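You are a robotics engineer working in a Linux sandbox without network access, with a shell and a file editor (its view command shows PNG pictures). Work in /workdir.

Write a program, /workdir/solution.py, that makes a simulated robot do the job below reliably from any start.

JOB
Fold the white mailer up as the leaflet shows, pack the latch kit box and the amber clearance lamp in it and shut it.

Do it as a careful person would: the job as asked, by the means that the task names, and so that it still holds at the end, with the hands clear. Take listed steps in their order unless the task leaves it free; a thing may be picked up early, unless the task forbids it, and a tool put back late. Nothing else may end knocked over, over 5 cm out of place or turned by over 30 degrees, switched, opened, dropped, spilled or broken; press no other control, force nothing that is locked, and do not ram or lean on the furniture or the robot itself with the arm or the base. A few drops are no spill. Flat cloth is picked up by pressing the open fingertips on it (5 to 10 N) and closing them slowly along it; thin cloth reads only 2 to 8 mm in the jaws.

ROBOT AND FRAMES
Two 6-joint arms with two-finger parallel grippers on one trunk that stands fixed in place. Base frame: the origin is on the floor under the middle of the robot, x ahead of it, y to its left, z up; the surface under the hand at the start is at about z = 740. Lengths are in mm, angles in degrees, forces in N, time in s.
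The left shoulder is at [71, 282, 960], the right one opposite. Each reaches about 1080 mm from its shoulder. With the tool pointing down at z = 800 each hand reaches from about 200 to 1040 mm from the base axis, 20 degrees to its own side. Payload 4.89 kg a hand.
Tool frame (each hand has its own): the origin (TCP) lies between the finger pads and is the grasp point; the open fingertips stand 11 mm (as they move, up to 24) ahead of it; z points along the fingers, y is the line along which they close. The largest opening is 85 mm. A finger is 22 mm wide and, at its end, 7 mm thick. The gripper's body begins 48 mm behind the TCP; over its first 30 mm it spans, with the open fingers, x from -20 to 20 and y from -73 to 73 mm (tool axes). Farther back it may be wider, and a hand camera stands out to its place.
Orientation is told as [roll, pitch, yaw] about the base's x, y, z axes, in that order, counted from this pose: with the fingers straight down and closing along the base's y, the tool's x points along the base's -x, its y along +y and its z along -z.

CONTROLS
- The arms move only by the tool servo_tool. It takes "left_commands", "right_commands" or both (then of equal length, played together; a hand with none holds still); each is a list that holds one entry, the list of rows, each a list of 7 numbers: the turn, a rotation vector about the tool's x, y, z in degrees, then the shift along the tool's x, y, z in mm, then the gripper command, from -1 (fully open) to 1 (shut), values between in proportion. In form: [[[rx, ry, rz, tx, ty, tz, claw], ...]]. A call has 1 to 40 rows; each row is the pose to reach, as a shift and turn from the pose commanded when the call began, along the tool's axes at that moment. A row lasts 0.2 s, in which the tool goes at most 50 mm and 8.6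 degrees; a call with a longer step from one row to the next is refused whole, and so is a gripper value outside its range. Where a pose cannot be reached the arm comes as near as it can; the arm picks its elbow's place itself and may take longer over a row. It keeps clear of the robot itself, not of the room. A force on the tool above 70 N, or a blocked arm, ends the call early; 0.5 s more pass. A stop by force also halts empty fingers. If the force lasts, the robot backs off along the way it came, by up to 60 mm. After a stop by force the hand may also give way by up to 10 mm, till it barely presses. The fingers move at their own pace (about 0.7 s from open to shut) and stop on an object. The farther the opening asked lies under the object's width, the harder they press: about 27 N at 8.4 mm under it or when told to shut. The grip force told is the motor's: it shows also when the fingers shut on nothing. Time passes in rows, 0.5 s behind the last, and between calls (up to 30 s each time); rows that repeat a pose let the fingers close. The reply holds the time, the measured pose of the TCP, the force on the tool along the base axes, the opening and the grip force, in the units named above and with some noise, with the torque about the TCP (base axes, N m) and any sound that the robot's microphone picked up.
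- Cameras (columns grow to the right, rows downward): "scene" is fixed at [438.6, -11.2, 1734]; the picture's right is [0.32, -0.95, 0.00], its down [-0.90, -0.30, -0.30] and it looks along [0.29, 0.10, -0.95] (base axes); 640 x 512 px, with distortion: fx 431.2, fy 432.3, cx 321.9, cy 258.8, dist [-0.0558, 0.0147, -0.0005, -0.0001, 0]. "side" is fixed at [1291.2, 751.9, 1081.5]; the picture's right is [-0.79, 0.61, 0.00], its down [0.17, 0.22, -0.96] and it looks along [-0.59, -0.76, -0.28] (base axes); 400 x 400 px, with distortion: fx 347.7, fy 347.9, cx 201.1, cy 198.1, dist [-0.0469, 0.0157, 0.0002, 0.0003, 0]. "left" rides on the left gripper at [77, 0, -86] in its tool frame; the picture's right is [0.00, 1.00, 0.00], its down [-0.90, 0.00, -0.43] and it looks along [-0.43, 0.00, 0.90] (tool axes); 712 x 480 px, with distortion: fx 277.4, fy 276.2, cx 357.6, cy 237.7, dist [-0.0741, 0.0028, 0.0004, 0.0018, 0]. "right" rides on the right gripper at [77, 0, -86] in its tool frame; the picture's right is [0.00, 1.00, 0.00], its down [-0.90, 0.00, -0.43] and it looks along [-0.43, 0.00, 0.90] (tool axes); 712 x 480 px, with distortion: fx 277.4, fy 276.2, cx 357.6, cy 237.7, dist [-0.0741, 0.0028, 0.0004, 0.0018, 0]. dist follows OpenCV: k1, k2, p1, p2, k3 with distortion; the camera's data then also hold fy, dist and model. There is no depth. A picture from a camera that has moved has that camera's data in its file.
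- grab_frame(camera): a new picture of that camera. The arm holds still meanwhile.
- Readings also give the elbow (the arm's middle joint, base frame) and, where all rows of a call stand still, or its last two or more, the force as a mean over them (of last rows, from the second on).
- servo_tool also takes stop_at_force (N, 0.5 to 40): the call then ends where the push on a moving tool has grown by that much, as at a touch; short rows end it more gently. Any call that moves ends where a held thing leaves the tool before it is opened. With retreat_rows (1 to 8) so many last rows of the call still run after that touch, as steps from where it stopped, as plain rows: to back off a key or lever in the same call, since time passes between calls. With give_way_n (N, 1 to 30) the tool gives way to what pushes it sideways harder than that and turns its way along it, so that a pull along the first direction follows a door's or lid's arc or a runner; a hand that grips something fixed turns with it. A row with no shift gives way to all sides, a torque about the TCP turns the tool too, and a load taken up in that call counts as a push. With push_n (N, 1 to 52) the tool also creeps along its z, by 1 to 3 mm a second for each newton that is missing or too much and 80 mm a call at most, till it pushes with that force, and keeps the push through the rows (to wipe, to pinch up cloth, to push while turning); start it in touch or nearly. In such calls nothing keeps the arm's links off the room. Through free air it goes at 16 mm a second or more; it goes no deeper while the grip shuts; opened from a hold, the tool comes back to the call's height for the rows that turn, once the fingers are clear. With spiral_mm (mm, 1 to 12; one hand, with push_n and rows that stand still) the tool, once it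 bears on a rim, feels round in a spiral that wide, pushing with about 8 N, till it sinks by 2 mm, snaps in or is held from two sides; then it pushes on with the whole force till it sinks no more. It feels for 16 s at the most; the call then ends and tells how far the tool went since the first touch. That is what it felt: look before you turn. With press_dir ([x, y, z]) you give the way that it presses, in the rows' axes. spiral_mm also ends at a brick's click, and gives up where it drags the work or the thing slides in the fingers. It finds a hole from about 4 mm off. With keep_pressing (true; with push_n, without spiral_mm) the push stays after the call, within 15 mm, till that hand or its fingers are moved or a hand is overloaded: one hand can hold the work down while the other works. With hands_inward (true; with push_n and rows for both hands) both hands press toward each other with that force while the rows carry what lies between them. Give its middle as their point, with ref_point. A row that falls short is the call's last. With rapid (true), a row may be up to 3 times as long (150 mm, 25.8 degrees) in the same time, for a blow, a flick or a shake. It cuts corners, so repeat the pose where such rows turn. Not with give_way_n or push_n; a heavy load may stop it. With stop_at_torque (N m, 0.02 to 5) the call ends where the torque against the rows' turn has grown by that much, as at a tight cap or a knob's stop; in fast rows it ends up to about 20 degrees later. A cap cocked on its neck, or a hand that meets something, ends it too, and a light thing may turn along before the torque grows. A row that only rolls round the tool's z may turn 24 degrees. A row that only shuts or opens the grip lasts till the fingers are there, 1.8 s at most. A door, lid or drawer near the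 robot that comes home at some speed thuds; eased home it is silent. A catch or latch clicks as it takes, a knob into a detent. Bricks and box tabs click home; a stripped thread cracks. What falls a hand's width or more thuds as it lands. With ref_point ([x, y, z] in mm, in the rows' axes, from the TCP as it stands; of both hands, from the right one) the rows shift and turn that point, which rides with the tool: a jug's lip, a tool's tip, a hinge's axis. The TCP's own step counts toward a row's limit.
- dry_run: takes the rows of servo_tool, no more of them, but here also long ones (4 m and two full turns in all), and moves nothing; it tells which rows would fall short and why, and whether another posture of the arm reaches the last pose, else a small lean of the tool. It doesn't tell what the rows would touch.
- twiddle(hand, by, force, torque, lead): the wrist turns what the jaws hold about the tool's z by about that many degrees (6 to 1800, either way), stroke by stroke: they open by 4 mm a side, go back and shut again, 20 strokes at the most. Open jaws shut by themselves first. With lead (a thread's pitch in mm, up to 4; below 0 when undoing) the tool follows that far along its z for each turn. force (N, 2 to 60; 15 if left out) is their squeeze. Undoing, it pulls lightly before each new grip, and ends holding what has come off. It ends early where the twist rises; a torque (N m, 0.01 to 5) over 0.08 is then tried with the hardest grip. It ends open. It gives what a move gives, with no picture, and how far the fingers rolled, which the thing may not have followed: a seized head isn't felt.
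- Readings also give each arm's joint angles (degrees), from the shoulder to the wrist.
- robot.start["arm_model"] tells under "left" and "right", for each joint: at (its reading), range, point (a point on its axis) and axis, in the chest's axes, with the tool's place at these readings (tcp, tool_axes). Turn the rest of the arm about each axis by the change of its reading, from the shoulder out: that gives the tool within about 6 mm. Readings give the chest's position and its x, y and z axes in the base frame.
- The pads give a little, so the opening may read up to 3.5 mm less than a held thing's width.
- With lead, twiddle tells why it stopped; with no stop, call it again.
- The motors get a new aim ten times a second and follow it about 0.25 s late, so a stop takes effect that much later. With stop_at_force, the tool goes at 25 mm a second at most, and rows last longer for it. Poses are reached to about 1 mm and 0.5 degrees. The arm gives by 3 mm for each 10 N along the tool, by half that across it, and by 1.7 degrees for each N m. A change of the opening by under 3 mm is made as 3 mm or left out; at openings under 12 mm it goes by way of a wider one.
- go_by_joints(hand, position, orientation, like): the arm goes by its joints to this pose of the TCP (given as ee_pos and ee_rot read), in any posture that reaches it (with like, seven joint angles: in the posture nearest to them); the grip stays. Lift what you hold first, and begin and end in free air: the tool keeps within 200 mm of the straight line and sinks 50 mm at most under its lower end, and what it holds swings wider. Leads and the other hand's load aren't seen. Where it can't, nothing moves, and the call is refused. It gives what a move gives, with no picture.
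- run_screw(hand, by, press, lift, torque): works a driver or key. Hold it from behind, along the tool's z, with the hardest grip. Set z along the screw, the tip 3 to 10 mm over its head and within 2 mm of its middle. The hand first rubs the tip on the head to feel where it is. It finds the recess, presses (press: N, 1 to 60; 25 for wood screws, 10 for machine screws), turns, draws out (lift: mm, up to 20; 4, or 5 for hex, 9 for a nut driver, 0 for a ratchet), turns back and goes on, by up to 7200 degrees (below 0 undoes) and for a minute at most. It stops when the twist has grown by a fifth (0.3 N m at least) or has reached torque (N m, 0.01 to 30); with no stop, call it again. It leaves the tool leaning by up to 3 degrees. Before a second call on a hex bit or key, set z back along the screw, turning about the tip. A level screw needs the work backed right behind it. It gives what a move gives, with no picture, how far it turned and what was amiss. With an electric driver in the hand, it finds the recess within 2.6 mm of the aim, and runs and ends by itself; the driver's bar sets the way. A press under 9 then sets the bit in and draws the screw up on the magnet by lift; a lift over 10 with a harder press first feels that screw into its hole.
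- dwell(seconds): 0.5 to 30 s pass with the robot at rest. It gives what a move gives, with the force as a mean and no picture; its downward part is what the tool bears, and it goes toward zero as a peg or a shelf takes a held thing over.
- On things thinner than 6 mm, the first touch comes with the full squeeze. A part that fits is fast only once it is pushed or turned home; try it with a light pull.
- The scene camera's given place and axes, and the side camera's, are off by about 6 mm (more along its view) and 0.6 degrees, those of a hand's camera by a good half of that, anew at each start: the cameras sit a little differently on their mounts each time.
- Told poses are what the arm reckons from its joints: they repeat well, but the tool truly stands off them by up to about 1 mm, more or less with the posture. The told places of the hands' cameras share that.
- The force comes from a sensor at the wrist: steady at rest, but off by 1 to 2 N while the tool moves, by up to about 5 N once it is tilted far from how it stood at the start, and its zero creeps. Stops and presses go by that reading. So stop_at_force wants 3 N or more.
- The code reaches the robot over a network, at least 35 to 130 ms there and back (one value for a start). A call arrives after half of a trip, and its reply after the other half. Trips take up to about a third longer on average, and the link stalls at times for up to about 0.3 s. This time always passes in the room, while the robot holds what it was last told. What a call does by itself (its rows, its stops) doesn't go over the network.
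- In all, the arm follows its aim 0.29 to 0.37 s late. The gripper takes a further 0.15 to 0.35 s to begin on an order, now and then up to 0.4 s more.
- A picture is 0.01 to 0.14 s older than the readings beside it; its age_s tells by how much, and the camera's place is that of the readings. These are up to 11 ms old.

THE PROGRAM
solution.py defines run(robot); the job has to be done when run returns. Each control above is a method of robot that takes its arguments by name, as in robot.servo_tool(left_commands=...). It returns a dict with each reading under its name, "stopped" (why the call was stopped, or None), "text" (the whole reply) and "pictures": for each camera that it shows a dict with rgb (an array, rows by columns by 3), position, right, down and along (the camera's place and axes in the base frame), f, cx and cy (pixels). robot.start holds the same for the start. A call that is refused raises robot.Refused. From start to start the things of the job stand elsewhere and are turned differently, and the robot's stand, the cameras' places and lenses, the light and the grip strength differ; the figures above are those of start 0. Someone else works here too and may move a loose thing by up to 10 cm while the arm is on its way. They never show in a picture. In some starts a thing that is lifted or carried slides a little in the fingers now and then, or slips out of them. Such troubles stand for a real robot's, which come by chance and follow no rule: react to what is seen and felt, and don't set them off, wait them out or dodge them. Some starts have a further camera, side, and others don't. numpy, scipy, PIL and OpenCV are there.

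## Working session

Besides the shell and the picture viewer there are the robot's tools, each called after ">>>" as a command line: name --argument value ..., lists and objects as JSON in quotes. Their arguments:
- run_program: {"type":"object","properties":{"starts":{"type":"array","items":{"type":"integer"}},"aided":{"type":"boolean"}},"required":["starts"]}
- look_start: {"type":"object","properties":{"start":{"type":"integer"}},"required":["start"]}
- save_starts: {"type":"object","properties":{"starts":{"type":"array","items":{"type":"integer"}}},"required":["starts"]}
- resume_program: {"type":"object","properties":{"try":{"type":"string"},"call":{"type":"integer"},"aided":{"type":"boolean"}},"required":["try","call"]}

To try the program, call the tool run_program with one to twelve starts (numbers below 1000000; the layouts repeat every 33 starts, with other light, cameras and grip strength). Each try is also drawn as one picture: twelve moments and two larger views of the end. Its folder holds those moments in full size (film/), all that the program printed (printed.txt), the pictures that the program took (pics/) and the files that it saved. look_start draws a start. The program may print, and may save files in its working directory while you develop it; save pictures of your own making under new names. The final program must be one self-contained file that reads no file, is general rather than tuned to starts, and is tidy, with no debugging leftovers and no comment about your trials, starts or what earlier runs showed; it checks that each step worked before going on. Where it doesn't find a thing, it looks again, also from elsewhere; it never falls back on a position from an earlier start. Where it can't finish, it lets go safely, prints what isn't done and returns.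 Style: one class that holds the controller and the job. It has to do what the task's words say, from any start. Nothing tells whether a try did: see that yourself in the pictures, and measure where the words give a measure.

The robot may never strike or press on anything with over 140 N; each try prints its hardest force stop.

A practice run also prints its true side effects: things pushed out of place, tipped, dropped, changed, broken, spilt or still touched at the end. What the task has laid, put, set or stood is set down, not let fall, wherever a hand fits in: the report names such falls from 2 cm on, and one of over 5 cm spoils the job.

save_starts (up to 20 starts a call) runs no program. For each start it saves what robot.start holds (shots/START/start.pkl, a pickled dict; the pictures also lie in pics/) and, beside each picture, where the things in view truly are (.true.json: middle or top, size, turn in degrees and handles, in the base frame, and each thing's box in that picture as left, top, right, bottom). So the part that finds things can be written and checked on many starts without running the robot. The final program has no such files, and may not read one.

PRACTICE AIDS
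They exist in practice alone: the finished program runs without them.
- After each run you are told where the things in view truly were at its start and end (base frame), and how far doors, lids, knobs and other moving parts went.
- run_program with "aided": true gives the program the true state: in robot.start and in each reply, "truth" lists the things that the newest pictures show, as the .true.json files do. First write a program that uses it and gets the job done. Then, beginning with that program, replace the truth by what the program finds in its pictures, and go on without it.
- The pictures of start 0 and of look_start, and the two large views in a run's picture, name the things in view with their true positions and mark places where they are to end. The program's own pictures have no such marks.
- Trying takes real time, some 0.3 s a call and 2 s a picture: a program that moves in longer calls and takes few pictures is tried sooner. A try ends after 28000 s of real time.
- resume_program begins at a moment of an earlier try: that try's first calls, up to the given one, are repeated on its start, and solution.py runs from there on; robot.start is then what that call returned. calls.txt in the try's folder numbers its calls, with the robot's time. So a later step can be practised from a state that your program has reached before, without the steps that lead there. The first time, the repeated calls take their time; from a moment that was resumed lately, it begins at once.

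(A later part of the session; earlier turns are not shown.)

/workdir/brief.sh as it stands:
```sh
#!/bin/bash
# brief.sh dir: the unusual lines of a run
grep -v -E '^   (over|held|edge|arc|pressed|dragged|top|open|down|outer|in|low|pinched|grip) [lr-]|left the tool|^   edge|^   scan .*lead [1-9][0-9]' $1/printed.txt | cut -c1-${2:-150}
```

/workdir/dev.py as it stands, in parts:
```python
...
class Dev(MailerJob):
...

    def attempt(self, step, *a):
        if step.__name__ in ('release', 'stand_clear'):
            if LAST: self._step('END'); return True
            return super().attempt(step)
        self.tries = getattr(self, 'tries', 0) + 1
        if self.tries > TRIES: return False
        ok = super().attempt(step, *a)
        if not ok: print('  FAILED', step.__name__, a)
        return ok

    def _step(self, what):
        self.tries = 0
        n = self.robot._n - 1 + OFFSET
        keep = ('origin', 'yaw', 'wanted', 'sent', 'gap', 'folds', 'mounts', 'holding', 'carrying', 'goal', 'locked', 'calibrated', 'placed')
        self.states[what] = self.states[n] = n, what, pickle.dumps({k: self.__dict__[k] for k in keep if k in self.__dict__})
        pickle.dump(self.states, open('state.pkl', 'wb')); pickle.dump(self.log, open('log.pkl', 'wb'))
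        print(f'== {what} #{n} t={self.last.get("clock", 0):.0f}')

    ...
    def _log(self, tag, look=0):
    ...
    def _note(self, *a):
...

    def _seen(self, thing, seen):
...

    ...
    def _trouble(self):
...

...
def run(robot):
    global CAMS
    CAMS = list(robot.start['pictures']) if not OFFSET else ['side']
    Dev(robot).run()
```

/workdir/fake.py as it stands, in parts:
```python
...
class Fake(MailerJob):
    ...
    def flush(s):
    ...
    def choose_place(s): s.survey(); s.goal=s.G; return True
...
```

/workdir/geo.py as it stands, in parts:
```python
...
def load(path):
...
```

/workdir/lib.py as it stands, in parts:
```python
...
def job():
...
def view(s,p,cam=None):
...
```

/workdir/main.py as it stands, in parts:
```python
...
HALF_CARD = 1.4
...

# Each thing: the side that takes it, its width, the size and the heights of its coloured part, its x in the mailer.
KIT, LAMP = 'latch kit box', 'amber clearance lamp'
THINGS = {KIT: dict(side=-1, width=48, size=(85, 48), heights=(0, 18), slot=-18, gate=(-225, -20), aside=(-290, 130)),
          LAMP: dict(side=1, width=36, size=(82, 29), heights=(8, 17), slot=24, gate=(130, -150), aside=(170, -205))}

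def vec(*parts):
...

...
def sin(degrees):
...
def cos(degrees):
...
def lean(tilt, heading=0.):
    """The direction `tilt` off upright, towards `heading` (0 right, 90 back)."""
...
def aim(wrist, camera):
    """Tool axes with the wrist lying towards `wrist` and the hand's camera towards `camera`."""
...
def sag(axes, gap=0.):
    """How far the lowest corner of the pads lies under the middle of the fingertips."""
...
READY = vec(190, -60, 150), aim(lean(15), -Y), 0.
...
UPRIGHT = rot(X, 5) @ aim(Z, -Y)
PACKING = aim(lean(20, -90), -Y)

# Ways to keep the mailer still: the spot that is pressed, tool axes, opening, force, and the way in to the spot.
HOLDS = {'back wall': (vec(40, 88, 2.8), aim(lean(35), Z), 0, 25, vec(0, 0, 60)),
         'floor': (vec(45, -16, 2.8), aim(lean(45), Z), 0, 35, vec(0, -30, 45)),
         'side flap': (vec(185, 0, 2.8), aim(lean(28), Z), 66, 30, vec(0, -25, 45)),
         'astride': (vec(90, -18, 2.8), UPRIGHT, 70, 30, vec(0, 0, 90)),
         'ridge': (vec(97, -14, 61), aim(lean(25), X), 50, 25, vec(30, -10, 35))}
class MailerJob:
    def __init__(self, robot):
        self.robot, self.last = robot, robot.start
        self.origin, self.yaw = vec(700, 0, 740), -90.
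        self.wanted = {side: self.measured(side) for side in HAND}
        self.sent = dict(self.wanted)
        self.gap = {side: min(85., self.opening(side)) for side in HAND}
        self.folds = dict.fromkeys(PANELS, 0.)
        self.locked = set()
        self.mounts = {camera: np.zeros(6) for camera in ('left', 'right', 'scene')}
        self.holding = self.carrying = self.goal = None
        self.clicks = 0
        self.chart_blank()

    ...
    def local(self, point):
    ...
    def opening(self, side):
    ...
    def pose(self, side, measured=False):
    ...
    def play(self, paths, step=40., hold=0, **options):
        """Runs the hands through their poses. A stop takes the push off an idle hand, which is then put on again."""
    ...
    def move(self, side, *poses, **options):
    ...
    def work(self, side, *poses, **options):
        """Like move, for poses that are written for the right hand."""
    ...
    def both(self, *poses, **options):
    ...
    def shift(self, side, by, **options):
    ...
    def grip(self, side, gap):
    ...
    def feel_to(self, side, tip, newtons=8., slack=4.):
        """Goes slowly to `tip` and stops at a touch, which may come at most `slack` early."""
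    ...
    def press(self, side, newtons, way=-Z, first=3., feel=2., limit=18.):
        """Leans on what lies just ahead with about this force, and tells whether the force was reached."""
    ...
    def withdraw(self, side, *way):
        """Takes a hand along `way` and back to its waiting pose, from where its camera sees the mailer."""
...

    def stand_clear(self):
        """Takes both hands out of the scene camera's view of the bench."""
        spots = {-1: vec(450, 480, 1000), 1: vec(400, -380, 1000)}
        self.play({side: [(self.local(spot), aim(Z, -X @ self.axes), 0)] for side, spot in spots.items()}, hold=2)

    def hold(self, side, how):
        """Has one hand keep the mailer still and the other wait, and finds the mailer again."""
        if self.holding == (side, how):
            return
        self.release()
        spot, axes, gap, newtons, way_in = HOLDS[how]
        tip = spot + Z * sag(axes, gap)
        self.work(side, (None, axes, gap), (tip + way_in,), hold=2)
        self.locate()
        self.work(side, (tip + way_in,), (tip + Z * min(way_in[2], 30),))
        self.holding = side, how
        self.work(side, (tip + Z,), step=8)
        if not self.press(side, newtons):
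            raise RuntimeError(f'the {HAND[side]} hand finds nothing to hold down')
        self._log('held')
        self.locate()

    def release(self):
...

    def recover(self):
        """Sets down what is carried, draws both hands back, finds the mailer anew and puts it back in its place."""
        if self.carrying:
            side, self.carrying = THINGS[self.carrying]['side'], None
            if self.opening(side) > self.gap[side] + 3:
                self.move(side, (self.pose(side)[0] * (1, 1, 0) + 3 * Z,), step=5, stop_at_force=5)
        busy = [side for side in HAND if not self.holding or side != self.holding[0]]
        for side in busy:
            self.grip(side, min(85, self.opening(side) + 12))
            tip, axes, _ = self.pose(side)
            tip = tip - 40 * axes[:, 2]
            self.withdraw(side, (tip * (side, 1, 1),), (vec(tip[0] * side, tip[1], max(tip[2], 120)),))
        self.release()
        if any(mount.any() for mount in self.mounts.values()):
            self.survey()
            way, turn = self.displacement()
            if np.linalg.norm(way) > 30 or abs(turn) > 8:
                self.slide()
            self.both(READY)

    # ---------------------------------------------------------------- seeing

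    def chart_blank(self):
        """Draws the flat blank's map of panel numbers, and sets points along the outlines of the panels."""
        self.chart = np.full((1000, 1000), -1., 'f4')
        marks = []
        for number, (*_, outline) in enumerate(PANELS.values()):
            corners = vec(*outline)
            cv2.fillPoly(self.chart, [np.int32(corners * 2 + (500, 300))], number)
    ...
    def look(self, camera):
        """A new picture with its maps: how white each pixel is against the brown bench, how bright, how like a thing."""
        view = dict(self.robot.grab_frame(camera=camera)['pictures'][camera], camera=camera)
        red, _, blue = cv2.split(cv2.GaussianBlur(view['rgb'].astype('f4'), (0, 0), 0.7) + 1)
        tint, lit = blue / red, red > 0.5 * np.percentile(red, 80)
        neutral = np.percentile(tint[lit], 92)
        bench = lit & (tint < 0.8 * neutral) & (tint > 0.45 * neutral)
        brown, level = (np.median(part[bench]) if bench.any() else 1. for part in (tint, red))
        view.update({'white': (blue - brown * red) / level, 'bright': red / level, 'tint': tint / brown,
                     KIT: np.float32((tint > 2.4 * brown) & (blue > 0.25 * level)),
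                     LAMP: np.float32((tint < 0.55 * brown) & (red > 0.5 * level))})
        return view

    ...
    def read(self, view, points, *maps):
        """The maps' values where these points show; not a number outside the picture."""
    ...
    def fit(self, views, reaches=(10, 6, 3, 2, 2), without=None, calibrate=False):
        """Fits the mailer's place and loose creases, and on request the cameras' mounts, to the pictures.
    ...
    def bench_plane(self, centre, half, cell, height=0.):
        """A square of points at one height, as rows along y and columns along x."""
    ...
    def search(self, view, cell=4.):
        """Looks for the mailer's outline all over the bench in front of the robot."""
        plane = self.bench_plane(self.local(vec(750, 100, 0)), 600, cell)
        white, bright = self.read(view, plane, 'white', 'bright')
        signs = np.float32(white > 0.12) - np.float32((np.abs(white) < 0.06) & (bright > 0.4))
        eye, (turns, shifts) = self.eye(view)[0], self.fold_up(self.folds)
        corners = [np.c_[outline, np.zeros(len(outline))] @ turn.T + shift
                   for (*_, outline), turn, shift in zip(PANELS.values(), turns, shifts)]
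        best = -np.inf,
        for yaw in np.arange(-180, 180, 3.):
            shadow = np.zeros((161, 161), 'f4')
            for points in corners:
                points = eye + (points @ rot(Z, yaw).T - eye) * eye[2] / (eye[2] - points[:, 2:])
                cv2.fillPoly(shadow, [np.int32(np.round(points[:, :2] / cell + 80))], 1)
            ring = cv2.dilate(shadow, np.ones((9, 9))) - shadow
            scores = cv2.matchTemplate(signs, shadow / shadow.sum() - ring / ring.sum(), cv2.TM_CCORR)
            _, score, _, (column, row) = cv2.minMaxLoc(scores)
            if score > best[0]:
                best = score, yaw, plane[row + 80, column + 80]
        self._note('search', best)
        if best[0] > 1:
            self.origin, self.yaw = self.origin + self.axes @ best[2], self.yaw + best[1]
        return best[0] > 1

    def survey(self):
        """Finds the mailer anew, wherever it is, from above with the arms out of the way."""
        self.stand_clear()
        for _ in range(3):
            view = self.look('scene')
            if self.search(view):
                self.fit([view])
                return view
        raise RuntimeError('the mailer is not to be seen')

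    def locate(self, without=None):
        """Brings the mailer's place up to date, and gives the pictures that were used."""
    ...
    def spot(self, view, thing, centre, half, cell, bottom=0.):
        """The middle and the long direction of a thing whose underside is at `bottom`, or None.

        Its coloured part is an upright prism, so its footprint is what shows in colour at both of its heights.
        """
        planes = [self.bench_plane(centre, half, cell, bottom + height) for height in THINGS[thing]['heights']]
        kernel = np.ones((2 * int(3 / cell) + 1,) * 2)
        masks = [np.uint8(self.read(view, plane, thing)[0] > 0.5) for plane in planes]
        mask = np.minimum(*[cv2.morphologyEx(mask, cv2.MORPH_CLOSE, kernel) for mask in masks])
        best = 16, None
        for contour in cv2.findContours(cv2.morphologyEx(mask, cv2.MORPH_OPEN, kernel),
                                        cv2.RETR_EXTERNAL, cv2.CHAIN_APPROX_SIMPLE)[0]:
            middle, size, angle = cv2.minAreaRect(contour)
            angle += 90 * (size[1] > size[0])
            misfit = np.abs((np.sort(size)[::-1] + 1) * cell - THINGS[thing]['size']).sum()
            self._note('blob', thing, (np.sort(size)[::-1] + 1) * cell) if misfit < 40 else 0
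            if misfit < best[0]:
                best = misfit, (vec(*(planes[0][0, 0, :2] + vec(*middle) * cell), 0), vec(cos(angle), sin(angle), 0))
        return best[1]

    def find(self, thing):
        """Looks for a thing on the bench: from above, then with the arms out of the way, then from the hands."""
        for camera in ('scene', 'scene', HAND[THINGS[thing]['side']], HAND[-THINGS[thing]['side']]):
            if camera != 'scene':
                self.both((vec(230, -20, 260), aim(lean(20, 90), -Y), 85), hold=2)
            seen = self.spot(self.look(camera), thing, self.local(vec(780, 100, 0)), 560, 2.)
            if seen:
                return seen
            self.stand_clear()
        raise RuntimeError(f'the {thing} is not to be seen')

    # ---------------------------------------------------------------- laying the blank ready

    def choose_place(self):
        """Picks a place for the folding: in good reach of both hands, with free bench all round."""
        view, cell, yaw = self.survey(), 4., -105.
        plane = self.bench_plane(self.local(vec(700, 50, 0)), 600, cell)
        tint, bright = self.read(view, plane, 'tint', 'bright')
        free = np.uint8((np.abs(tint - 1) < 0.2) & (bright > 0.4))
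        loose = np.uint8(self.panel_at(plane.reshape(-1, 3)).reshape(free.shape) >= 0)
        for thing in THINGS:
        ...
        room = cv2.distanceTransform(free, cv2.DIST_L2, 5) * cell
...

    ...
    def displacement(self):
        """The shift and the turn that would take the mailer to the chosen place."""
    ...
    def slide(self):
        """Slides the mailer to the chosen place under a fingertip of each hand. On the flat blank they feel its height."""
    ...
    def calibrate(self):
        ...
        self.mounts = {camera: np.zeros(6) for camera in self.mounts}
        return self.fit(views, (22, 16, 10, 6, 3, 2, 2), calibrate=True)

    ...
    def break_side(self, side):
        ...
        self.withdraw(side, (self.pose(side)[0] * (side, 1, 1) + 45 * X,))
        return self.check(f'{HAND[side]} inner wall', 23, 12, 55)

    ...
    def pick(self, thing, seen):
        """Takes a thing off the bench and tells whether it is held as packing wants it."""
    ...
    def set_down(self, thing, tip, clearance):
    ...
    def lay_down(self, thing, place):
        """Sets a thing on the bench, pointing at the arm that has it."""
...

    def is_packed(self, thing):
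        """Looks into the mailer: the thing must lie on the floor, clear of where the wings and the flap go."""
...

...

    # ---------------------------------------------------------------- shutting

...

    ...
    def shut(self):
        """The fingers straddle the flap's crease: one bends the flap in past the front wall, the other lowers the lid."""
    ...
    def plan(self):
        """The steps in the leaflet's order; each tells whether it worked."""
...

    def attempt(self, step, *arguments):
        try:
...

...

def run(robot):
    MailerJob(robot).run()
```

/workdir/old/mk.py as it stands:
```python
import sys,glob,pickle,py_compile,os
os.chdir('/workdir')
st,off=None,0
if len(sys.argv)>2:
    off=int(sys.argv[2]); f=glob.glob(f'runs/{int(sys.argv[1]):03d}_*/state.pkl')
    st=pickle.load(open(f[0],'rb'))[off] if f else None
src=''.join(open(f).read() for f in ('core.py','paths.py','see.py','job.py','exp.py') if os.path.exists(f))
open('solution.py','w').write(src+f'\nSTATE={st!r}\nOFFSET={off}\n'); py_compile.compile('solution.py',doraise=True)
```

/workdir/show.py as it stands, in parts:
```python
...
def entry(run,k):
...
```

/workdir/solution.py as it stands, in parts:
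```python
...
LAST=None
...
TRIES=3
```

View /workdir/v/a.png

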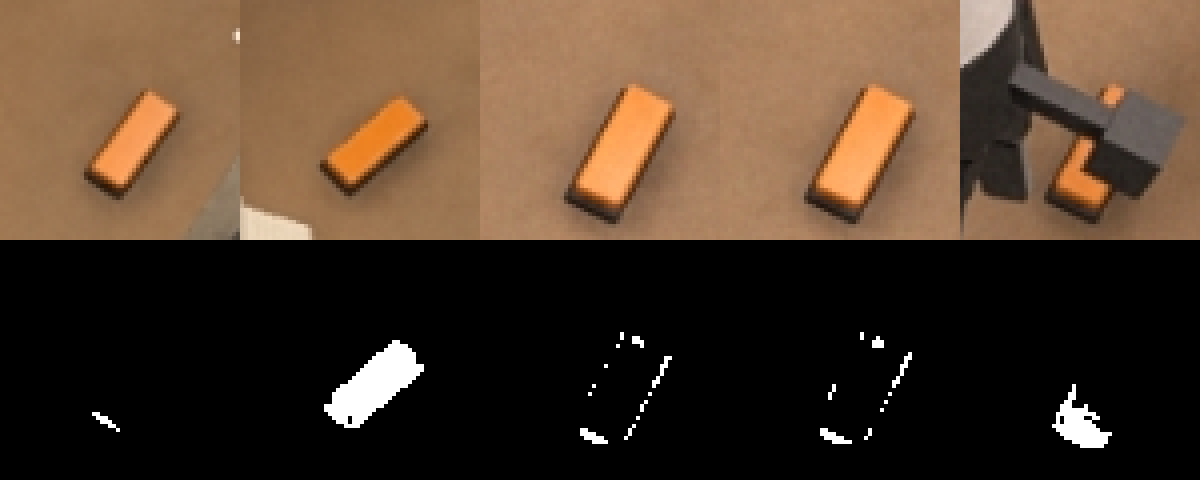

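```bash
cd /workdir; python3 - <<'E'
s=open('main.py').read()
def rep(a,b,n=1):
    global s
    assert s.count(a)>=1,a
    s=s.replace(a,b)
def block(start,end,new):
    global s
    i=s.index(start); j=s.index(end,i); s=s[:i]+new+s[j:]
rep("""                     LAMP: np.float32((tint < 0.55 * brown) & (red > 0.5 * level))})""",
"""                     LAMP: np.float32((tint < 0.55 * brown) & (red > 0.5 * level)
                                      | (red - blue > 1.55 * (1 - brown) * level) & (tint < brown))})""")
block("        planes = [self.bench_plane(centre, half, cell, bottom + height)","    # ---------------------------------------------------------------- laying",'''        def square(size):
            return np.ones((2 * int(size / 2 / cell) + 1,) * 2)

        planes = [self.bench_plane(centre, half, cell, bottom + height) for height in THINGS[thing]['heights']]
        masks = [np.uint8(self.read(view, plane, thing)[0] > 0.5) for plane in planes]
        for glint in (6, 30):
            mask = np.minimum(*[cv2.morphologyEx(mask, cv2.MORPH_CLOSE, square(glint)) for mask in masks])
            best = 16, None
            for contour in cv2.findContours(cv2.morphologyEx(mask, cv2.MORPH_OPEN, square(6)),
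                                            cv2.RETR_EXTERNAL, cv2.CHAIN_APPROX_SIMPLE)[0]:
                middle, size, angle = cv2.minAreaRect(contour)
                angle += 90 * (size[1] > size[0])
                misfit = np.abs((np.sort(size)[::-1] + 1) * cell - THINGS[thing]['size']).sum()
                self._note('blob', thing, (np.sort(size)[::-1] + 1) * cell) if misfit < 40 else 0
                if misfit < best[0] and cv2.contourArea(contour) > 0.6 * np.prod(size):
                    best = misfit, (vec(*(planes[0][0, 0, :2] + vec(*middle) * cell), 0), vec(cos(angle), sin(angle), 0))
            if best[1]:
                return best[1]

    def find(self, thing):
        """Looks for a thing on the bench: as the arms stand, then with them out of the way, then from close by."""
        for spots in (None, CLEAR, LOOKOUTS):
            if spots:
                self.stand(spots)
            sightings = (self.spot(self.look(camera), thing, self.local(BENCH), 560, 2.)
                         for camera in ('scene', 'left', 'right'))
            seen = next(filter(None, sightings), None)
            if spots is LOOKOUTS:
                self.stand(CLEAR)
            if seen:
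                return seen
        raise RuntimeError(f'the {thing} is not to be seen')

''')
rep("self.local(vec(780, 100, 0)), 560, 2.)","self.local(BENCH), 560, 2.)")
rep("self.bench_plane(self.local(vec(750, 100, 0)), 600, cell)","self.bench_plane(self.local(BENCH), 600, cell)")
rep("self.bench_plane(self.local(vec(700, 50, 0)), 600, cell)","self.bench_plane(self.local(BENCH), 680, cell)")
rep("""PACKING = aim(lean(20, -90), -Y)
""","""PACKING = aim(lean(20, -90), -Y)

# In the base frame: the middle of the bench, and where the hands are out of the scene camera's way or overlook the bench.
BENCH = vec(770, 100, 0)
CLEAR = {-1: vec(450, 480, 1000), 1: vec(400, -380, 1000)}
LOOKOUTS = {-1: vec(800, 400, 1040), 1: vec(540, -170, 1040)}
""")
block("    def stand_clear(self):","    def hold(",'''    def stand(self, spots):
        self.play({side: [(self.local(spot), aim(Z, -X @ self.axes), 0)] for side, spot in spots.items()}, hold=2)

''')
rep("self.stand_clear()","self.stand(CLEAR)")
block("    def recover(self):","    # ---------------------------------------------------------------- seeing",'''    def put_back(self):
        """Sets what is still between the fingers down on the bench beside the mailer."""
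        thing = self.carrying
        if thing:
            side, gate = THINGS[thing]['side'], THINGS[thing]['gate']
            x, y, z = self.pose(side)[0]
            if self.opening(side) > self.gap[side] + 5:
                if z > 40 or max(abs(x), abs(y)) < 60:
                    self.move(side, (vec(x, y, max(z, 95)),), (vec(*gate, 95),), (vec(*gate, 40),), step=20)
                self.set_down(thing, self.pose(side)[0] * (1, 1, 0) + 7 * Z, 22)

    def back_off(self, side):
        """Lets go and takes a hand up and away from the mailer, wherever it is."""
        self.carrying = None
        tip, axes, _ = self.pose(side)
        if tip[2] < 240:
            self.grip(side, min(85, self.opening(side) + 12))
            x, y, z = tip - 40 * axes[:, 2]
            out = side * max(side * x, 200) if any(self.folds.values()) else x
            self.move(side, *[(vec(*way),) for way in ((x, y, z), (x, y, max(z, 110)), (out, y, max(z, 110)), (out, y, 250))])

    def restore(self):
        """Finds the mailer anew and slides it back if it has left its place."""
        self.survey()
        way, turn = self.displacement()
        if np.linalg.norm(way) > 30 or abs(turn) > 8:
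            self.slide()
        self.both(READY)

    def leave(self):
        """Leaves the work safely: the working hand first, then the one that holds the mailer."""
        first = -self.holding[0] if self.holding else 1
        self.holding = None
        for step in ((self.put_back,), (self.back_off, first), (self.back_off, -first), (self.stand, CLEAR)):
            self.safely(*step)

''')
block("    def attempt(self, step","def run(robot)",'''    def safely(self, step, *arguments):
        """What a step returns, or False if it runs into trouble."""
        try:
            return step(*arguments)
        except (RuntimeError, self.robot.Refused) as trouble:
            print('Trouble:', trouble)
            self._trouble()
            self.troubled = True
            return False

    def attempt(self, step, *arguments):
        if self.troubled:
            self.leave()
            self.troubled = False
            if self.calibrated and self.safely(self.restore) is False:
                return False
        return self.safely(step, *arguments)

    def run(self):
        steps = self.plan()
        for number, (what, *step) in enumerate(steps):
            self._step(what)
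            if not any(self.attempt(*step) for _ in range(4)):
                print('Not done:', ', '.join(what for what, *_ in steps[number:]))
                break
        else:
            print('The mailer is folded, packed and shut.')
        self._step('END')
        self.leave()


''')
rep("""        return self.fit(views, (22, 16, 10, 6, 3, 2, 2), calibrate=True)""","""        self.calibrated = self.fit(views, (22, 16, 10, 6, 3, 2, 2), calibrate=True)
        return self.calibrated""")
rep("""        self.clicks = 0
        self.chart_blank()""","""        self.calibrated = self.troubled = False
        self.fetched = set()
        self.clicks = 0
        self.chart_blank()""")
rep("inner wall', 23, 12, 55)","inner wall', 23, 15, 55)")
block("    def is_packed(self","    # ---------------------------------------------------------------- shutting",'''    def look_in(self, thing):
        """The middle of a thing that lies on the mailer's floor, or None."""
        side = THINGS[thing]['side']
        self.move(side, (vec(THINGS[thing]['slot'], -22, 170), aim(Z, -Y), 85), hold=2)
        seen = self.spot(self.locate()[side > 0], thing, 0 * X, 100, 1., 2 * HALF_CARD)
        self._seen(thing, seen)
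        self.withdraw(side)
        return seen[0] if seen else None

    def fetch(self, thing):
        """Brings a thing low over the bench and sets it down in the mailer. A far one is first laid nearer."""
        side, slot, gate, aside = (THINGS[thing][key] for key in ('side', 'slot', 'gate', 'aside'))
        seen = self.find(thing)
        self.work(side, (vec(260, -20, 140),))
        if not self.pick(thing, seen):
            self.lay_down(thing, vec(*aside, 0))
            if not self.pick(thing, (vec(*aside, 0), self.pose(side)[1][:, 0] * (1, 1, 0))):
                raise RuntimeError(f'the {thing} is not held well')
        self.fetched.add(thing)
        x, y, z = self.pose(side)[0]
        self.move(side, (vec(side * max(side * x, side * gate[0]), y, z),), (vec(*gate, z), PACKING), step=25, hold=2)
        tip = self.pose(side)[0]
        held = self.spot(self.locate()[side > 0], thing, tip, 70, 1., tip[2] - 7)
        self._seen(thing, held)
        if not held or np.linalg.norm((held[0] - tip)[:2]) > 8:
            raise RuntimeError(f'the {thing} has shifted in the fingers')
        place = vec(slot, 3.5, 7 + 2 * HALF_CARD)
        self.move(side, (vec(*gate, 90),), (vec(gate[0], 0, 90),), (vec(slot, 0, 90),), (place + vec(0, -2, 72),), step=25)
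        self.feel_to(side, place + 20 * Z, 5)
        self.set_down(thing, place, 7)
        self.move(side, (place + vec(0, -4, 30),), (vec(slot, -20, 100),))

    def pack(self, thing):
        """Packs a thing, unless it lies in the mailer already, and moves it clear of the wings' and the flap's way."""
        side, berth = THINGS[thing]['side'], vec(THINGS[thing]['berth'], 4, 0)
        self.release()
        at = self.look_in(thing) if thing in self.fetched else None
        if at is None:
            self.fetch(thing)
            at = self.look_in(thing)
        if at is not None and (np.abs(at - berth) > (9, 7, 1)).any():
            self.hold(-side, 'ridge')
            top = at + Z * (18 + 2 * HALF_CARD + sag(PACKING))
            self.move(side, (at + vec(0, -15, 110), PACKING, 0), (top + 10 * Z,))
            self.press(side, 7, first=8.)
            self._log('on top')
            self.shift(side, 1.08 * (berth - at), step=5, hold=2)
            self._log('dragged')
            self.withdraw(side, (vec(0, -20, 110),))
            self.release()
            at = self.look_in(thing)
        return at is not None and (np.abs(at - berth) <= (9, 7, 1)).all()

''')
rep("slot=-18, gate","slot=-18, berth=-42,\n                    gate")
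rep("slot=24, gate","slot=24, berth=24,\n                     gate")
rep("its x in the mailer.","the x at which it is\n# set down in the mailer and at which it ends, where it rises on its way in, and where it may wait on the bench.")
open('main.py','w').write(s)

s=open('dev.py').read()
block("    def attempt(self, step, *a):","    def _step(",'''    def attempt(self, step, *a):
        self.tries = getattr(self, 'tries', 0) + 1
        if self.tries > TRIES: return False
        ok = super().attempt(step, *a)
        if not ok: print('  FAILED', step.__name__, a)
        return ok

    def leave(self):
        if LAST and self.ended: return
        super().leave()

''')
rep("        self.tries = 0\n","        self.tries = 0; self.ended = what == 'END'\n")
rep("'calibrated', 'placed')","'calibrated', 'fetched', 'troubled')")
rep("    Dev(robot).run()","""    import sys, io
    real = sys.stdout; sys.stdout = open('dev.txt', 'w', buffering=1)
    try: Dev(robot).run()
    finally:
        sys.stdout = real
        L = open('dev.txt').read().splitlines()
        print('\\n'.join(l[:110] for l in L if l.startswith(('Trouble', '  FAILED', 'Not done', 'The mailer')))[:500])""")
open('dev.py','w').write(s)
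E
sed -i 's#\$1/printed.txt#$1/dev.txt#' brief.sh
cat > t4.py <<'E'
from lib import *
import sys,io,contextlib
bad=0;n=0;errs={}
for k in range(33):
    for cam in ('scene','left','right'):
        f=glob.glob(f'shots/{k}/pics/*{cam}.png')[0]; T={t['name']:t for t in (lambda j:j if isinstance(j,list) else j.get('things',j))(json.load(open(f[:-4]+'.true.json')))}
        s=job(); v=view(s,f)
        for th in THINGS:
            with contextlib.redirect_stdout(io.StringIO()): r=s.spot(v,th,s.local(BENCH),560,2.)
            if r:
                p=s.origin+s.axes@r[0]
                e=np.linalg.norm(p[:2]-T[th]['centre'][:2]) if th in T else -1
                errs.setdefault((cam,th),[]).append(e)
                if e>25 or e<0: print(k,cam,th,p,e)
            elif th in T: errs.setdefault((cam,th,'miss'),[]).append(k)
for k,e in errs.items(): print(k,len(e),np.round(np.median(e),1),np.round(max(e),1))
for f,p in [('runs/047_start20/pics/025_scene.png',(408,-92))]+[(f,(381,-88)) for f in sorted(glob.glob('runs/047_start35/pics/*scene.png'))[4:6]]+[(f,(589,-37)) for f in sorted(glob.glob('runs/047_start22/pics/*right.png'))[1:3]]:
    s=job(); v=view(s,f); r=s.spot(v,LAMP,s.local(vec(*p,0)),170,2. if 'scene' in f else 1.); print(f,r and s.origin+s.axes@r[0],p)
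E
python3 t4.py
```

```text
14 right amber clearance lamp [1223.  643.  740.] 1040.6930411424223
16 scene latch kit box [1030.7  396.7  740. ] 28.769618116844583
18 scene latch kit box [ 494. -437.  740.] 953.2029163849124
('scene', 'latch kit box') 33 8.1 953.2
('scene', 'amber clearance lamp') 33 9.2 20.1
('left', 'latch kit box') 30 5.4 11.4
('left', 'amber clearance lamp', 'miss') 16 13.5 32
('right', 'latch kit box', 'miss') 23 19.0 32
('right', 'amber clearance lamp') 33 3.6 1040.7
('left', 'amber clearance lamp') 17 5.8 16.4
('right', 'latch kit box') 10 10.5 16.7
('left', 'latch kit box', 'miss') 3 29.0 30
   blob amber clearance lamp [82.9 30.5]
runs/047_start20/pics/025_scene.png [404.1 -77.2 740. ] (408, -92)
   blob amber clearance lamp [82.8 35.6]
runs/047_start35/pics/024_scene.png [372.8 -70.9 740. ] (381, -88)
   blob amber clearance lamp [82.6 34.5]
runs/047_start35/pics/026_scene.png [373. -71. 740.] (381, -88)
   blob amber clearance lamp [79.5 30.6]
runs/047_start22/pics/007_right.png [589.5 -37.3 740. ] (589, -37)
   blob amber clearance lamp [79.6 30.7]
runs/047_start22/pics/013_right.png [589.3 -37.4 740. ] (589, -37)
```

```bash
cd /workdir; cat > t5.py <<'E'
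from lib import *
ims=[]
for k,cam,th in ((18,'scene',KIT),(14,'right',LAMP)):
    f=glob.glob(f'shots/{k}/pics/*{cam}.png')[0]; s=job(); v=view(s,f); s.spot(v,th,s.local(BENCH),560,2.)
    im=v['rgb'][:480,:,::-1].copy(); m=cv2.morphologyEx(v[th][:480],cv2.MORPH_GRADIENT,np.ones((2,2)))>0; im[m]=(0,255,0); ims.append(im)
cv2.imwrite('v/a.png',np.hstack(ims))
for k in range(0,33,2):
    f=glob.glob(f'shots/{k}/pics/*scene.png')[0]; s=job(); v=view(s,f)
    T={t['name']:t for t in json.load(open(f[:-4]+'.true.json'))}
    with __import__('contextlib').redirect_stdout(None): r=s.spot(v,KIT,s.local(vec(*T[KIT]['centre'])),100,2.)
    P=s.bench_plane(r[0],16,2,18) if r else None
    if r: t,b=s.read(v,P,'tint','bright'); print(k,np.percentile(t,[20,50,80]),np.round(np.percentile(b,[20,50,80]),2).tolist(),end=' | ')
    else: print(k,'none')
E
python3 t5.py
```

```text
   blob latch kit box [83.9 46.9]
   blob latch kit box [86. 48.]
   blob amber clearance lamp [84. 36.]Traceback (most recent call last):
  File "/workdir/t5.py", line 9, in <module>
    T={t['name']:t for t in json.load(open(f[:-4]+'.true.json'))}
       ~^^^^^^^^
TypeError: string indices must be integers, not 'str'
```

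View /workdir/v/a.png

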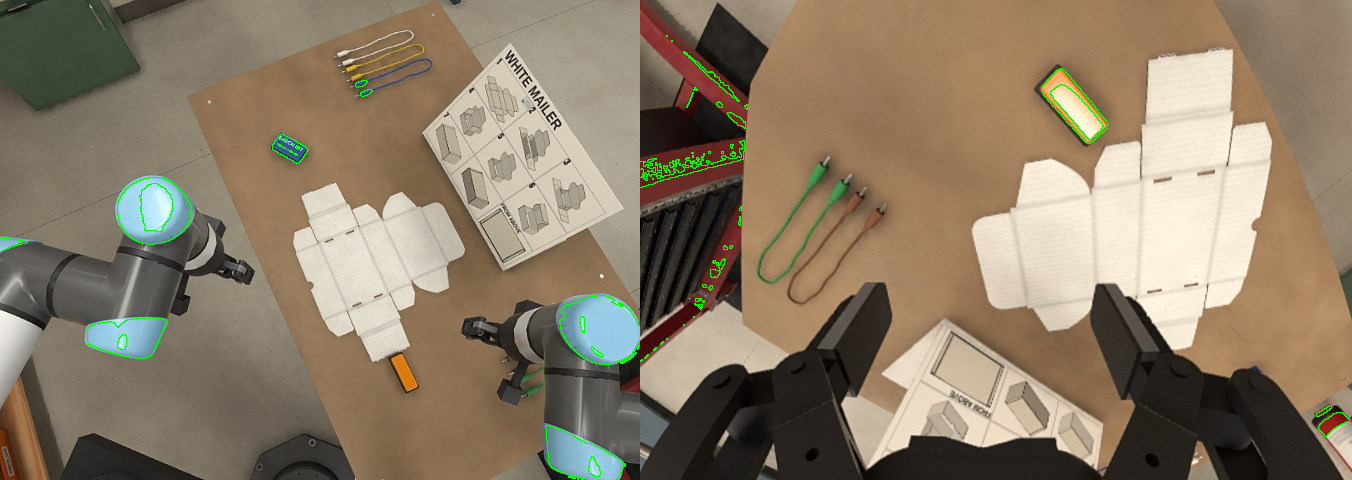

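```bash
cd /workdir; python3 - <<'E'
s=open('main.py').read()
def rep(a,b,n=1):
    global s
    assert s.count(a)>=1,a
    s=s.replace(a,b)
def block(start,end,new):
    global s
    i=s.index(start); j=s.index(end,i); s=s[:i]+new+s[j:]
block("        for glint in (6, 30):","    def find(",'''        ring = vec(*[(62 * cos(angle), 62 * sin(angle), 0) for angle in range(0, 360, 10)])
        for glint in (6, 32):
            mask = np.minimum(*[cv2.morphologyEx(mask, cv2.MORPH_CLOSE, square(glint)) for mask in masks])
            best = 16, None
            for contour in cv2.findContours(cv2.morphologyEx(mask, cv2.MORPH_OPEN, square(6)),
                                            cv2.RETR_EXTERNAL, cv2.CHAIN_APPROX_SIMPLE)[0]:
                middle, size, angle = cv2.minAreaRect(contour)
                middle, angle = vec(*(planes[0][0, 0, :2] + vec(*middle) * cell), 0), angle + 90 * (size[1] > size[0])
                misfit = np.abs((np.sort(size)[::-1] + 1) * cell - THINGS[thing]['size']).sum()
                self._note('blob', thing, (np.sort(size)[::-1] + 1) * cell) if misfit < 40 else 0
                if misfit < best[0] and cv2.contourArea(contour) > 0.6 * np.prod(size):
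                    if bottom or np.mean(np.abs(self.read(view, middle + ring[None], 'tint')[0] - 1) < 0.25) > 0.35:
                        best = misfit, (middle, vec(cos(angle), sin(angle), 0))
            if best[1]:
                return best[1]

''')
rep("so its footprint is what shows in colour at both of its heights.","so its footprint is what shows in colour at both of its heights,\n        once print and glints are bridged. A thing on the bench has bench round it.")
open('main.py','w').write(s)
E
python3 t4.py; python3 mk.py tries=4; python3 fake.py 6 650 0 -105 -q | tail -5
```

```text
16 scene latch kit box [1030.7  396.7  740. ] 28.769618116844583
('scene', 'latch kit box') 33 8.1 28.8
('scene', 'amber clearance lamp') 33 9.2 20.1
('left', 'latch kit box') 30 5.4 11.4
('left', 'amber clearance lamp', 'miss') 16 13.5 32
('right', 'latch kit box', 'miss') 23 19.0 32
('right', 'amber clearance lamp') 33 3.6 6.9
('left', 'amber clearance lamp') 17 5.8 16.4
('right', 'latch kit box') 10 10.5 16.7
('left', 'latch kit box', 'miss') 3 29.0 30
   blob amber clearance lamp [82.9 30.5]
runs/047_start20/pics/025_scene.png [404.1 -77.2 740. ] (408, -92)
   blob amber clearance lamp [82.8 35.6]
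runs/047_start35/pics/024_scene.png [372.8 -70.9 740. ] (381, -88)
   blob amber clearance lamp [82.6 34.5]
runs/047_start35/pics/026_scene.png [373. -71. 740.] (381, -88)
   blob amber clearance lamp [79.5 30.6]
runs/047_start22/pics/007_right.png [589.5 -37.3 740. ] (589, -37)
   blob amber clearance lamp [79.6 30.7]
runs/047_start22/pics/013_right.png [589.3 -37.4 740. ] (589, -37)Traceback (most recent call last):
  File "/workdir/fake.py", line 106, in <module>
    s=Fake(int(a[0]),[float(x) for x in a[1:4]],'-p' in sys.argv,'-v' in sys.argv,'-q' in sys.argv).go(None,kw.get('to'))
  File "/workdir/fake.py", line 102, in go
    s._step(what); s.skip=0; assert step(*a),what
                                    ~~~~^^^^
  File "/workdir/fake.py", line 43, in choose_place
    def choose_place(s): s.survey(); s.goal=s.G; return True
                         ~~~~~~~~^^
  File "/workdir/fake.py", line 42, in survey
    def survey(s): s.stand_clear(); s.origin,s.yaw=s.true
                   ^^^^^^^^^^^^^
AttributeError: 'Fake' object has no attribute 'stand_clear'
```

```bash
cd /workdir; sed -n 20,110p fake.py; cat show.py | head -20
```

```text
        a,b=LEAF[i]; u=unit(b-a); d=vec(u[1],-u[0]); s.leaf=cKDTree([vec(*(a+(b-a)*p+d*151*q),740+256*q) for p in np.linspace(0,1,50) for q in np.linspace(0,1,36)])
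    def reset(s): s.w={}; s.Q={h:[] for h in HAND}; s.call=0
    def flush(s):
        if s.tag and not s.quiet and (s.w or s.verbose):
            print(s.tag+':',' '.join(f'{k}:{d:.0f}@{i}' for k,(d,i) in s.w.items()))
            for h,Q in s.Q.items():
                if Q and s.verbose: Q=np.array(Q); print('     ',h,Q.min(0).round(),Q.max(0).round())
        for k,(d,i) in s.w.items():
            if d<s.all.get(k,(999,))[0]: s.all[k]=(round(d),s.tag)
        s.reset()
    def _step(s,what): s.flush(); s.tag=s.what=what; s.ign=set()
    def _now(s,tag,ign=''): s.flush(); s.tag=s.what+'/'+tag; s.ign=set(ign.split())
    def _log(s,tag,*a):
        if tag=='dragged': s.true=s.G
    def _note(s,*a): pass
    _seen=_reply=_note
    def _trouble(s): import traceback; traceback.print_exc()
    def look(s,camera): return {}
    def measured(s,h): return s.cur[h][:2] if hasattr(s,'cur') else MailerJob.measured(s,h)
    def opening(s,h): return getattr(s,'width',0) or (s.cur[h][2] if hasattr(s,'cur') else 85)
    def press(s,h,n,way=-Z,**k): s.shift(h,way*(1 if way[2] else 5.5)); s.n+=20; s.clicks+=2; return True
    def feel_to(s,h,tip,*a,**k): s.move(h,(tip+(5*Z if k else 0),),step=5)
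    def survey(s): s.stand_clear(); s.origin,s.yaw=s.true
    def choose_place(s): s.survey(); s.goal=s.G; return True
    def fit(s,*a,**k): return True
    def locate(s,*a,**k): return [{}]*3
    def check(s,name,expected,*a,**k):
        s.folds[name]=expected
        if 'peek' in sys.argv:
            for h in HAND:
                if not s.holding or h!=s.holding[0]: s.work(h,PEEK); s.withdraw(h)
        return True
    def spot(s,view,thing,*a,**k):
        if s.carrying: return s.pose(THINGS[thing]['side'])[0]*(1,1,0),Y
        p,y=s.things[thing]; return s.local(p),vec(cos(y-s.yaw),sin(y-s.yaw),0)
    def pick(s,thing,seen):
        s.width=THINGS[thing]['width']; s.skip=thing; r=MailerJob.pick(s,thing,seen); s.width=0
        if not r and not s.quiet: print('   unhandy',thing,s.pose(THINGS[thing]['side'])[1][:,2]*100)
        return r
    def set_down(s,thing,*a):
        MailerJob.set_down(s,thing,*a); tip,axes,_=s.pose(THINGS[thing]['side']); d=s.axes@np.cross(axes[:,1],Z)
        s.things[thing]=[s.origin+s.axes@(tip*(1,1,0)),np.degrees(np.arctan2(d[1],d[0]))]
    def low_(s,k,d,lim):
        if d<lim and d<s.w.get(k,(999,))[0]: s.w[k]=(d,f'{s.call}.{s.row_}')
    def target(s,h,r): p0,R0=s.sent[h]; return p0+R0@r[3:6],R0@Rotation.from_rotvec(r[:3],degrees=True).as_matrix(),(1-r[6])*42.5
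    def dry(s,**k):
        bad=False
        for h in HAND:
            q=s.q[h]
            for r in k.get(HAND[h]+'_commands',[[]])[0]:
                q,e=ARM[HAND[h]].ik(*s.target(h,r)[:2],q); bad|=e>1 or q[2]<12 or abs(q[5])>175
        return {'text':'would fall short' if bad else ''}
    def servo(s,**k):
        s.call+=1; rows={h:k[HAND[h]+'_commands'][0] for h in HAND if HAND[h]+'_commands' in k}
        N=len(list(rows.values())[0]); s.n+=N+3; now=s.cur
        for i in range(N):
            s.row_=i
            for h in rows:
                r=rows[h][i]; prev=rows[h][i-1] if i else [0]*7
                st=np.linalg.norm(np.subtract(r[3:6],prev[3:6])); s.low_('STEP',50-st,0)
                now[h]=s.target(h,r); n=HAND[h][0]
                s.q[h],e=ARM[HAND[h]].ik(*now[h][:2],s.q[h]); q=s.q[h]; s.Q[h].append(q); s.low_(n+'.REACH',-e,-1)
                s.low_(n+'.elbow',q[2],25); s.low_(n+'.j6',175-abs(q[5]),10); s.low_(n+'.j5',min(abs(q[4]),180-abs(q[4])),20)
            if i and all(rows[h][i]==rows[h][i-1] for h in rows): continue
            G={}; C={h:M.caps(HAND[h],s.q[h]) for h in HAND}
            for h in HAND:
                p,R,g=now[h]; n=HAND[h][0]; G[h]=np.vstack(list(M.grip(g).values()))[::6]@R.T+p+R[:,2]*ahead(g)
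                if h not in rows: continue
                if s.panels:
                    for (a,b),d in M.clear(s.local(p+R[:,2]*ahead(g)),s.axes.T@R,g,s.folds,6).items():
                        if b not in s.ign and not (a=='pad' and b in('table','base')): s.low_(f'{n}.{a}-{b}',d,6)
                s.low_(n+'.armlow',min(min(a[2],b[2])-r-740 for a,b,r in C[h][1:4]),40)
                s.low_(n+'.LEAF',min(s.leaf.query(G[h][::8])[0].min(),*[s.leaf.query(np.linspace(a,b,8))[0].min()-r for a,b,r in C[h][1:]]),45)
                for t,(c,y) in s.things.items():
                    if t!=getattr(s,'skip',0) and np.linalg.norm(c-s.G[0])>60:
                        Q=(G[h]-c)@rot(Z,y); s.low_(n+'.'+t[:5],np.linalg.norm(np.maximum(np.abs(Q)-(45,THINGS[t]['width']/2,18),0),axis=1).min(),15)
            s.low_('GRIPPERS',cKDTree(G[-1]).query(G[1],distance_upper_bound=30)[0].min(),25)
            s.low_('ARMS',min(M.segd(a,b,c,d)-r-r2 for a,b,r in C[-1] for c,d,r2 in C[1]),35)
        return {**s.last,'stopped':None,'text':''}
    def go(s,first=None,last=None):
        steps=s.plan(); names=[x[0] for x in steps]; f=lambda p:[n.startswith(p) for n in names].index(True)
        for what,step,*a in steps[:f(last)+1 if last else None]:
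            s._step(what); s.skip=0; assert step(*a),what
        s._step('end'); s.release(); s.stand_clear(); s.flush(); return s
if __name__=='__main__':
    a=[x for x in sys.argv[1:] if '=' not in x and x not in('-p','-v','-q','peek')]; kw=dict(x.split('=') for x in sys.argv[1:] if '=' in x)
    s=Fake(int(a[0]),[float(x) for x in a[1:4]],'-p' in sys.argv,'-v' in sys.argv,'-q' in sys.argv).go(None,kw.get('to'))
    print(a,'seconds',round(s.n*.2),s.all if s.quiet else '')
"""show.py run fit-index [name=angle ...]: the model over the pictures of one fit"""
from lib import *
import sys
def entry(run,k):
    d=glob.glob(f'/workdir/runs/{int(run):03d}_*')[0]; log=[e for e in pickle.load(open(d+'/log.pkl','rb')) if e['kind']=='fit']
    e=log[k]; s=job(); s.origin,s.yaw,s.folds,s.mounts=e['origin'].copy(),e['yaw'],dict(e['folds']),{c:m.copy() for c,m in e['mounts'].items()}
    P=sorted(p for p in glob.glob(d+'/pics/*.png') if not p.split('/')[-1].startswith('000'))
    P=P[-(max(i for x in log for i,c in x['views'])+1 if 'total' not in e else log[-1]['total'][0]):] if int(run)!=39 else P
    views=[view(s,P[i]) for i,c in e['views']]; assert all(v['camera']==c for v,(i,c) in zip(views,e['views']))
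    return s,views,e,len(log)
if __name__=='__main__':
    s,views,e,n=entry(sys.argv[1],int(sys.argv[2])); print(n,'fits; truth',e['truth'],{k:v for k,v in e['angles'].items() if abs(v)>1},'\nmodel',{k:v for k,v in s.folds.items() if v})
    for a in sys.argv[3:]:
        if '=' in a: k,v=a.split('='); s.folds[k.replace('_',' ')]=float(v)
    if 'true' in sys.argv: s.folds.update({k:v for k,v in e['angles'].items() if k in s.folds})
    if 'nofit' not in sys.argv: s.fit(views)
    sheet([draw(s,v,k=1.1) for v in views[:4]],2)
```

```bash
cd /workdir; python3 - <<'E'
s=open('fake.py').read()
s=s.replace("s.release(); s.stand_clear(); s.flush()","s.leave(); s.flush()").replace("s.stand_clear()","s.stand(CLEAR)")
s=s.replace("        if tag=='dragged': s.true=s.G\n","        if tag=='dragged': s.true=s.G\n        if tag=='on top': s.things[KIT][0]=s.origin+s.axes@vec(-42,4,0)\n")
s=s.replace("    def choose_place(s): s.survey();","    def choose_place(s): s.stand(CLEAR); s.stand(LOOKOUTS); s.survey();")
s=s.replace("return s.local(p),vec(","return s.local(p)*(1,1,0),vec(")
open('fake.py','w').write(s)
s=open('show.py').read()
s=s.replace("d=glob.glob(f'/workdir/runs/{int(run):03d}_*')[0];","r,_,n=run.partition('/'); d=glob.glob(f'/workdir/runs/{int(r):03d}_*{n and \"start\"+n}')[0];").replace(" if int(run)!=39 else P","")
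open('show.py','w').write(s)
E
python3 fake.py 6 650 0 -105 -p | grep -E "^(choose|pack|end|\[)" | cut -c1-330
cat > t6.py <<'E'
from show import *
import contextlib
for run in ('47/35','47/29'):
    for k in range(12):
        s,views,e,n=entry(run,k)
        if e['k'].get('calibrate'): break
    T=e['truth']
    for d in (18,26,34):
        out=[]
        for a in range(0,360,60):
            s.origin=vec(T[0]+d*cos(a),T[1]+d*sin(a),e['origin'][2]); s.yaw=T[2]+0.8; s.mounts={c:np.zeros(6) for c in s.mounts}
            s.mounts['scene'][:3]=vec(views[0]['right'],views[0]['down'],views[0]['along'])@(s.origin-e['origin']); ms=s.mounts['scene'].copy()
            with contextlib.redirect_stdout(None): ok=s.fit(views,(22,16,10,6,3,2,2),calibrate=True)
            out.append((ok,round(np.linalg.norm(s.origin[:2]-T[:2]),1)))
        print(run,d,[(bool(a),float(b)) for a,b in out])
E
python3 t6.py
```

```text
pack the latch kit box: l.link-lin:5@21.0 r.pad-rout:2@28.0 r.pad-rtop:2@28.0 r.pad-rfe:5@28.0 r.pad-rin:5@28.0 GRIPPERS:18@32.2
pack the amber clearance lamp: r.link-rtop:4@11.0 r.link-rin:4@11.0
['6', '650', '0', '-105'] seconds 771 
47/35 18 [(True, 0.6), (True, 0.6), (True, 0.6), (True, 0.6), (True, 0.6), (True, 0.6)]
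47/35 26 [(True, 0.6), (True, 0.6), (True, 0.6), (True, 0.6), (True, 0.6), (True, 0.6)]
47/35 34 [(False, 34.0), (True, 0.6), (True, 0.6), (False, 34.0), (True, 0.6), (True, 0.6)]
47/29 18 [(True, 0.8), (True, 0.8), (True, 0.8), (True, 0.8), (True, 0.8), (True, 0.8)]
47/29 26 [(True, 0.8), (True, 0.8), (True, 0.8), (True, 0.8), (True, 0.8), (True, 0.8)]
47/29 34 [(True, 8.2), (True, 0.8), (True, 0.8), (False, 34.0), (True, 0.8), (True, 0.8)]
```

```bash
cd /workdir; cat > t6.py <<'E'
from show import *
import contextlib
for run in ('47/35','47/29','43/6'):
    for k in range(12):
        s,views,e,n=entry(run,k)
        if e['k'].get('calibrate'): break
    T=e['truth']; v0=dict(views[0])
    for srch in (0,1):
      for d in (0,30,42):
        out=[]
        for a in range(0,360,60 if d else 360):
            s.origin=vec(T[0]+d*cos(a),T[1]+d*sin(a),e['origin'][2]); s.yaw=T[2]+0.8; s.mounts={c:np.zeros(6) for c in s.mounts}
            views[0]=dict(v0,position=vec(*v0['position'])+s.origin-e['origin'])
            with contextlib.redirect_stdout(None):
                f=s.search(views[1]) if srch else 0
                ok=s.fit(views,(34,24,16,10,6,3,2,2),calibrate=True)
            out.append((f,ok,round(np.linalg.norm(s.origin[:2]-T[:2]),1)))
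        print(run,srch,d,[(int(f),int(a),float(b)) for f,a,b in out])
E
python3 t6.py
```

```text
47/35 0 0 [(0, 1, 0.6)]
47/35 0 30 [(0, 1, 0.6), (0, 1, 0.6), (0, 1, 0.6), (0, 1, 0.6), (0, 1, 0.6), (0, 1, 0.6)]
47/35 0 42 [(0, 0, 42.0), (0, 1, 0.6), (0, 1, 0.6), (0, 0, 42.0), (0, 1, 0.6), (0, 1, 0.6)]
47/35 1 0 [(1, 1, 0.6)]
47/35 1 30 [(1, 1, 0.6), (1, 1, 0.6), (1, 1, 0.6), (1, 1, 0.6), (1, 1, 0.6), (1, 1, 0.6)]
47/35 1 42 [(1, 1, 0.6), (1, 1, 0.6), (1, 1, 0.6), (1, 1, 0.6), (1, 1, 0.6), (1, 1, 0.6)]
47/29 0 0 [(0, 1, 0.8)]
47/29 0 30 [(0, 1, 0.8), (0, 1, 0.8), (0, 1, 0.8), (0, 1, 0.7), (0, 1, 0.8), (0, 1, 0.8)]
47/29 0 42 [(0, 0, 42.0), (0, 1, 0.8), (0, 1, 0.8), (0, 0, 42.0), (0, 1, 0.8), (0, 1, 0.8)]
47/29 1 0 [(1, 1, 0.8)]
47/29 1 30 [(1, 1, 0.8), (1, 1, 0.8), (1, 1, 0.8), (1, 1, 0.7), (1, 1, 0.8), (1, 1, 0.8)]
47/29 1 42 [(1, 1, 0.8), (1, 1, 0.8), (1, 1, 0.8), (1, 1, 0.7), (1, 1, 0.8), (1, 1, 0.8)]
43/6 0 0 [(0, 1, 0.5)]
43/6 0 30 [(0, 1, 0.5), (0, 1, 0.5), (0, 1, 0.5), (0, 1, 0.5), (0, 1, 0.5), (0, 1, 0.5)]
43/6 0 42 [(0, 0, 42.0), (0, 1, 0.5), (0, 1, 0.5), (0, 0, 42.0), (0, 1, 0.5), (0, 1, 6.7)]
43/6 1 0 [(1, 1, 0.5)]
43/6 1 30 [(1, 1, 0.5), (1, 1, 0.5), (1, 1, 0.5), (1, 1, 0.5), (1, 1, 0.5), (1, 1, 0.5)]
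43/6 1 42 [(1, 1, 0.5), (1, 1, 0.5), (1, 1, 0.5), (1, 1, 0.5), (1, 1, 0.5), (1, 1, 0.5)]
```

```bash
cd /workdir; python3 - <<'E'
s=open('main.py').read()
def rep(a,b,n=1):
    global s
    assert s.count(a)>=1,a
    s=s.replace(a,b)
rep("""        self.calibrated = self.fit(views, (22, 16, 10, 6, 3, 2, 2), calibrate=True)
""","""        self.search(views[1])
        self.calibrated = self.fit(views, (34, 24, 16, 10, 6, 3, 2, 2), calibrate=True)
        self.goal = self.origin, self.yaw
""")
rep("""            self.withdraw(side, (vec(0, -20, 110),))
            self.release()
            at =""","""            self.shift(side, vec(0, -20, 90))
            self.withdraw(side)
            self.release()
            at =""")
open('main.py','w').write(s)
s=open('fake.py').read()
s=s.replace("    def fit(s,*a,**k): return True\n","    def fit(s,*a,**k): return True\n    search=fit\n")
open('fake.py','w').write(s)
E
python3 fake.py 20 650 0 -105 -q | cut -c1-400; python3 mk.py tries=4
```

```text
['20', '650', '0', '-105'] seconds 755 {'l.armlow': (32, 'raise the back wall/back 1'), 'GRIPPERS': (17, 'shut the lid/shut')}
```

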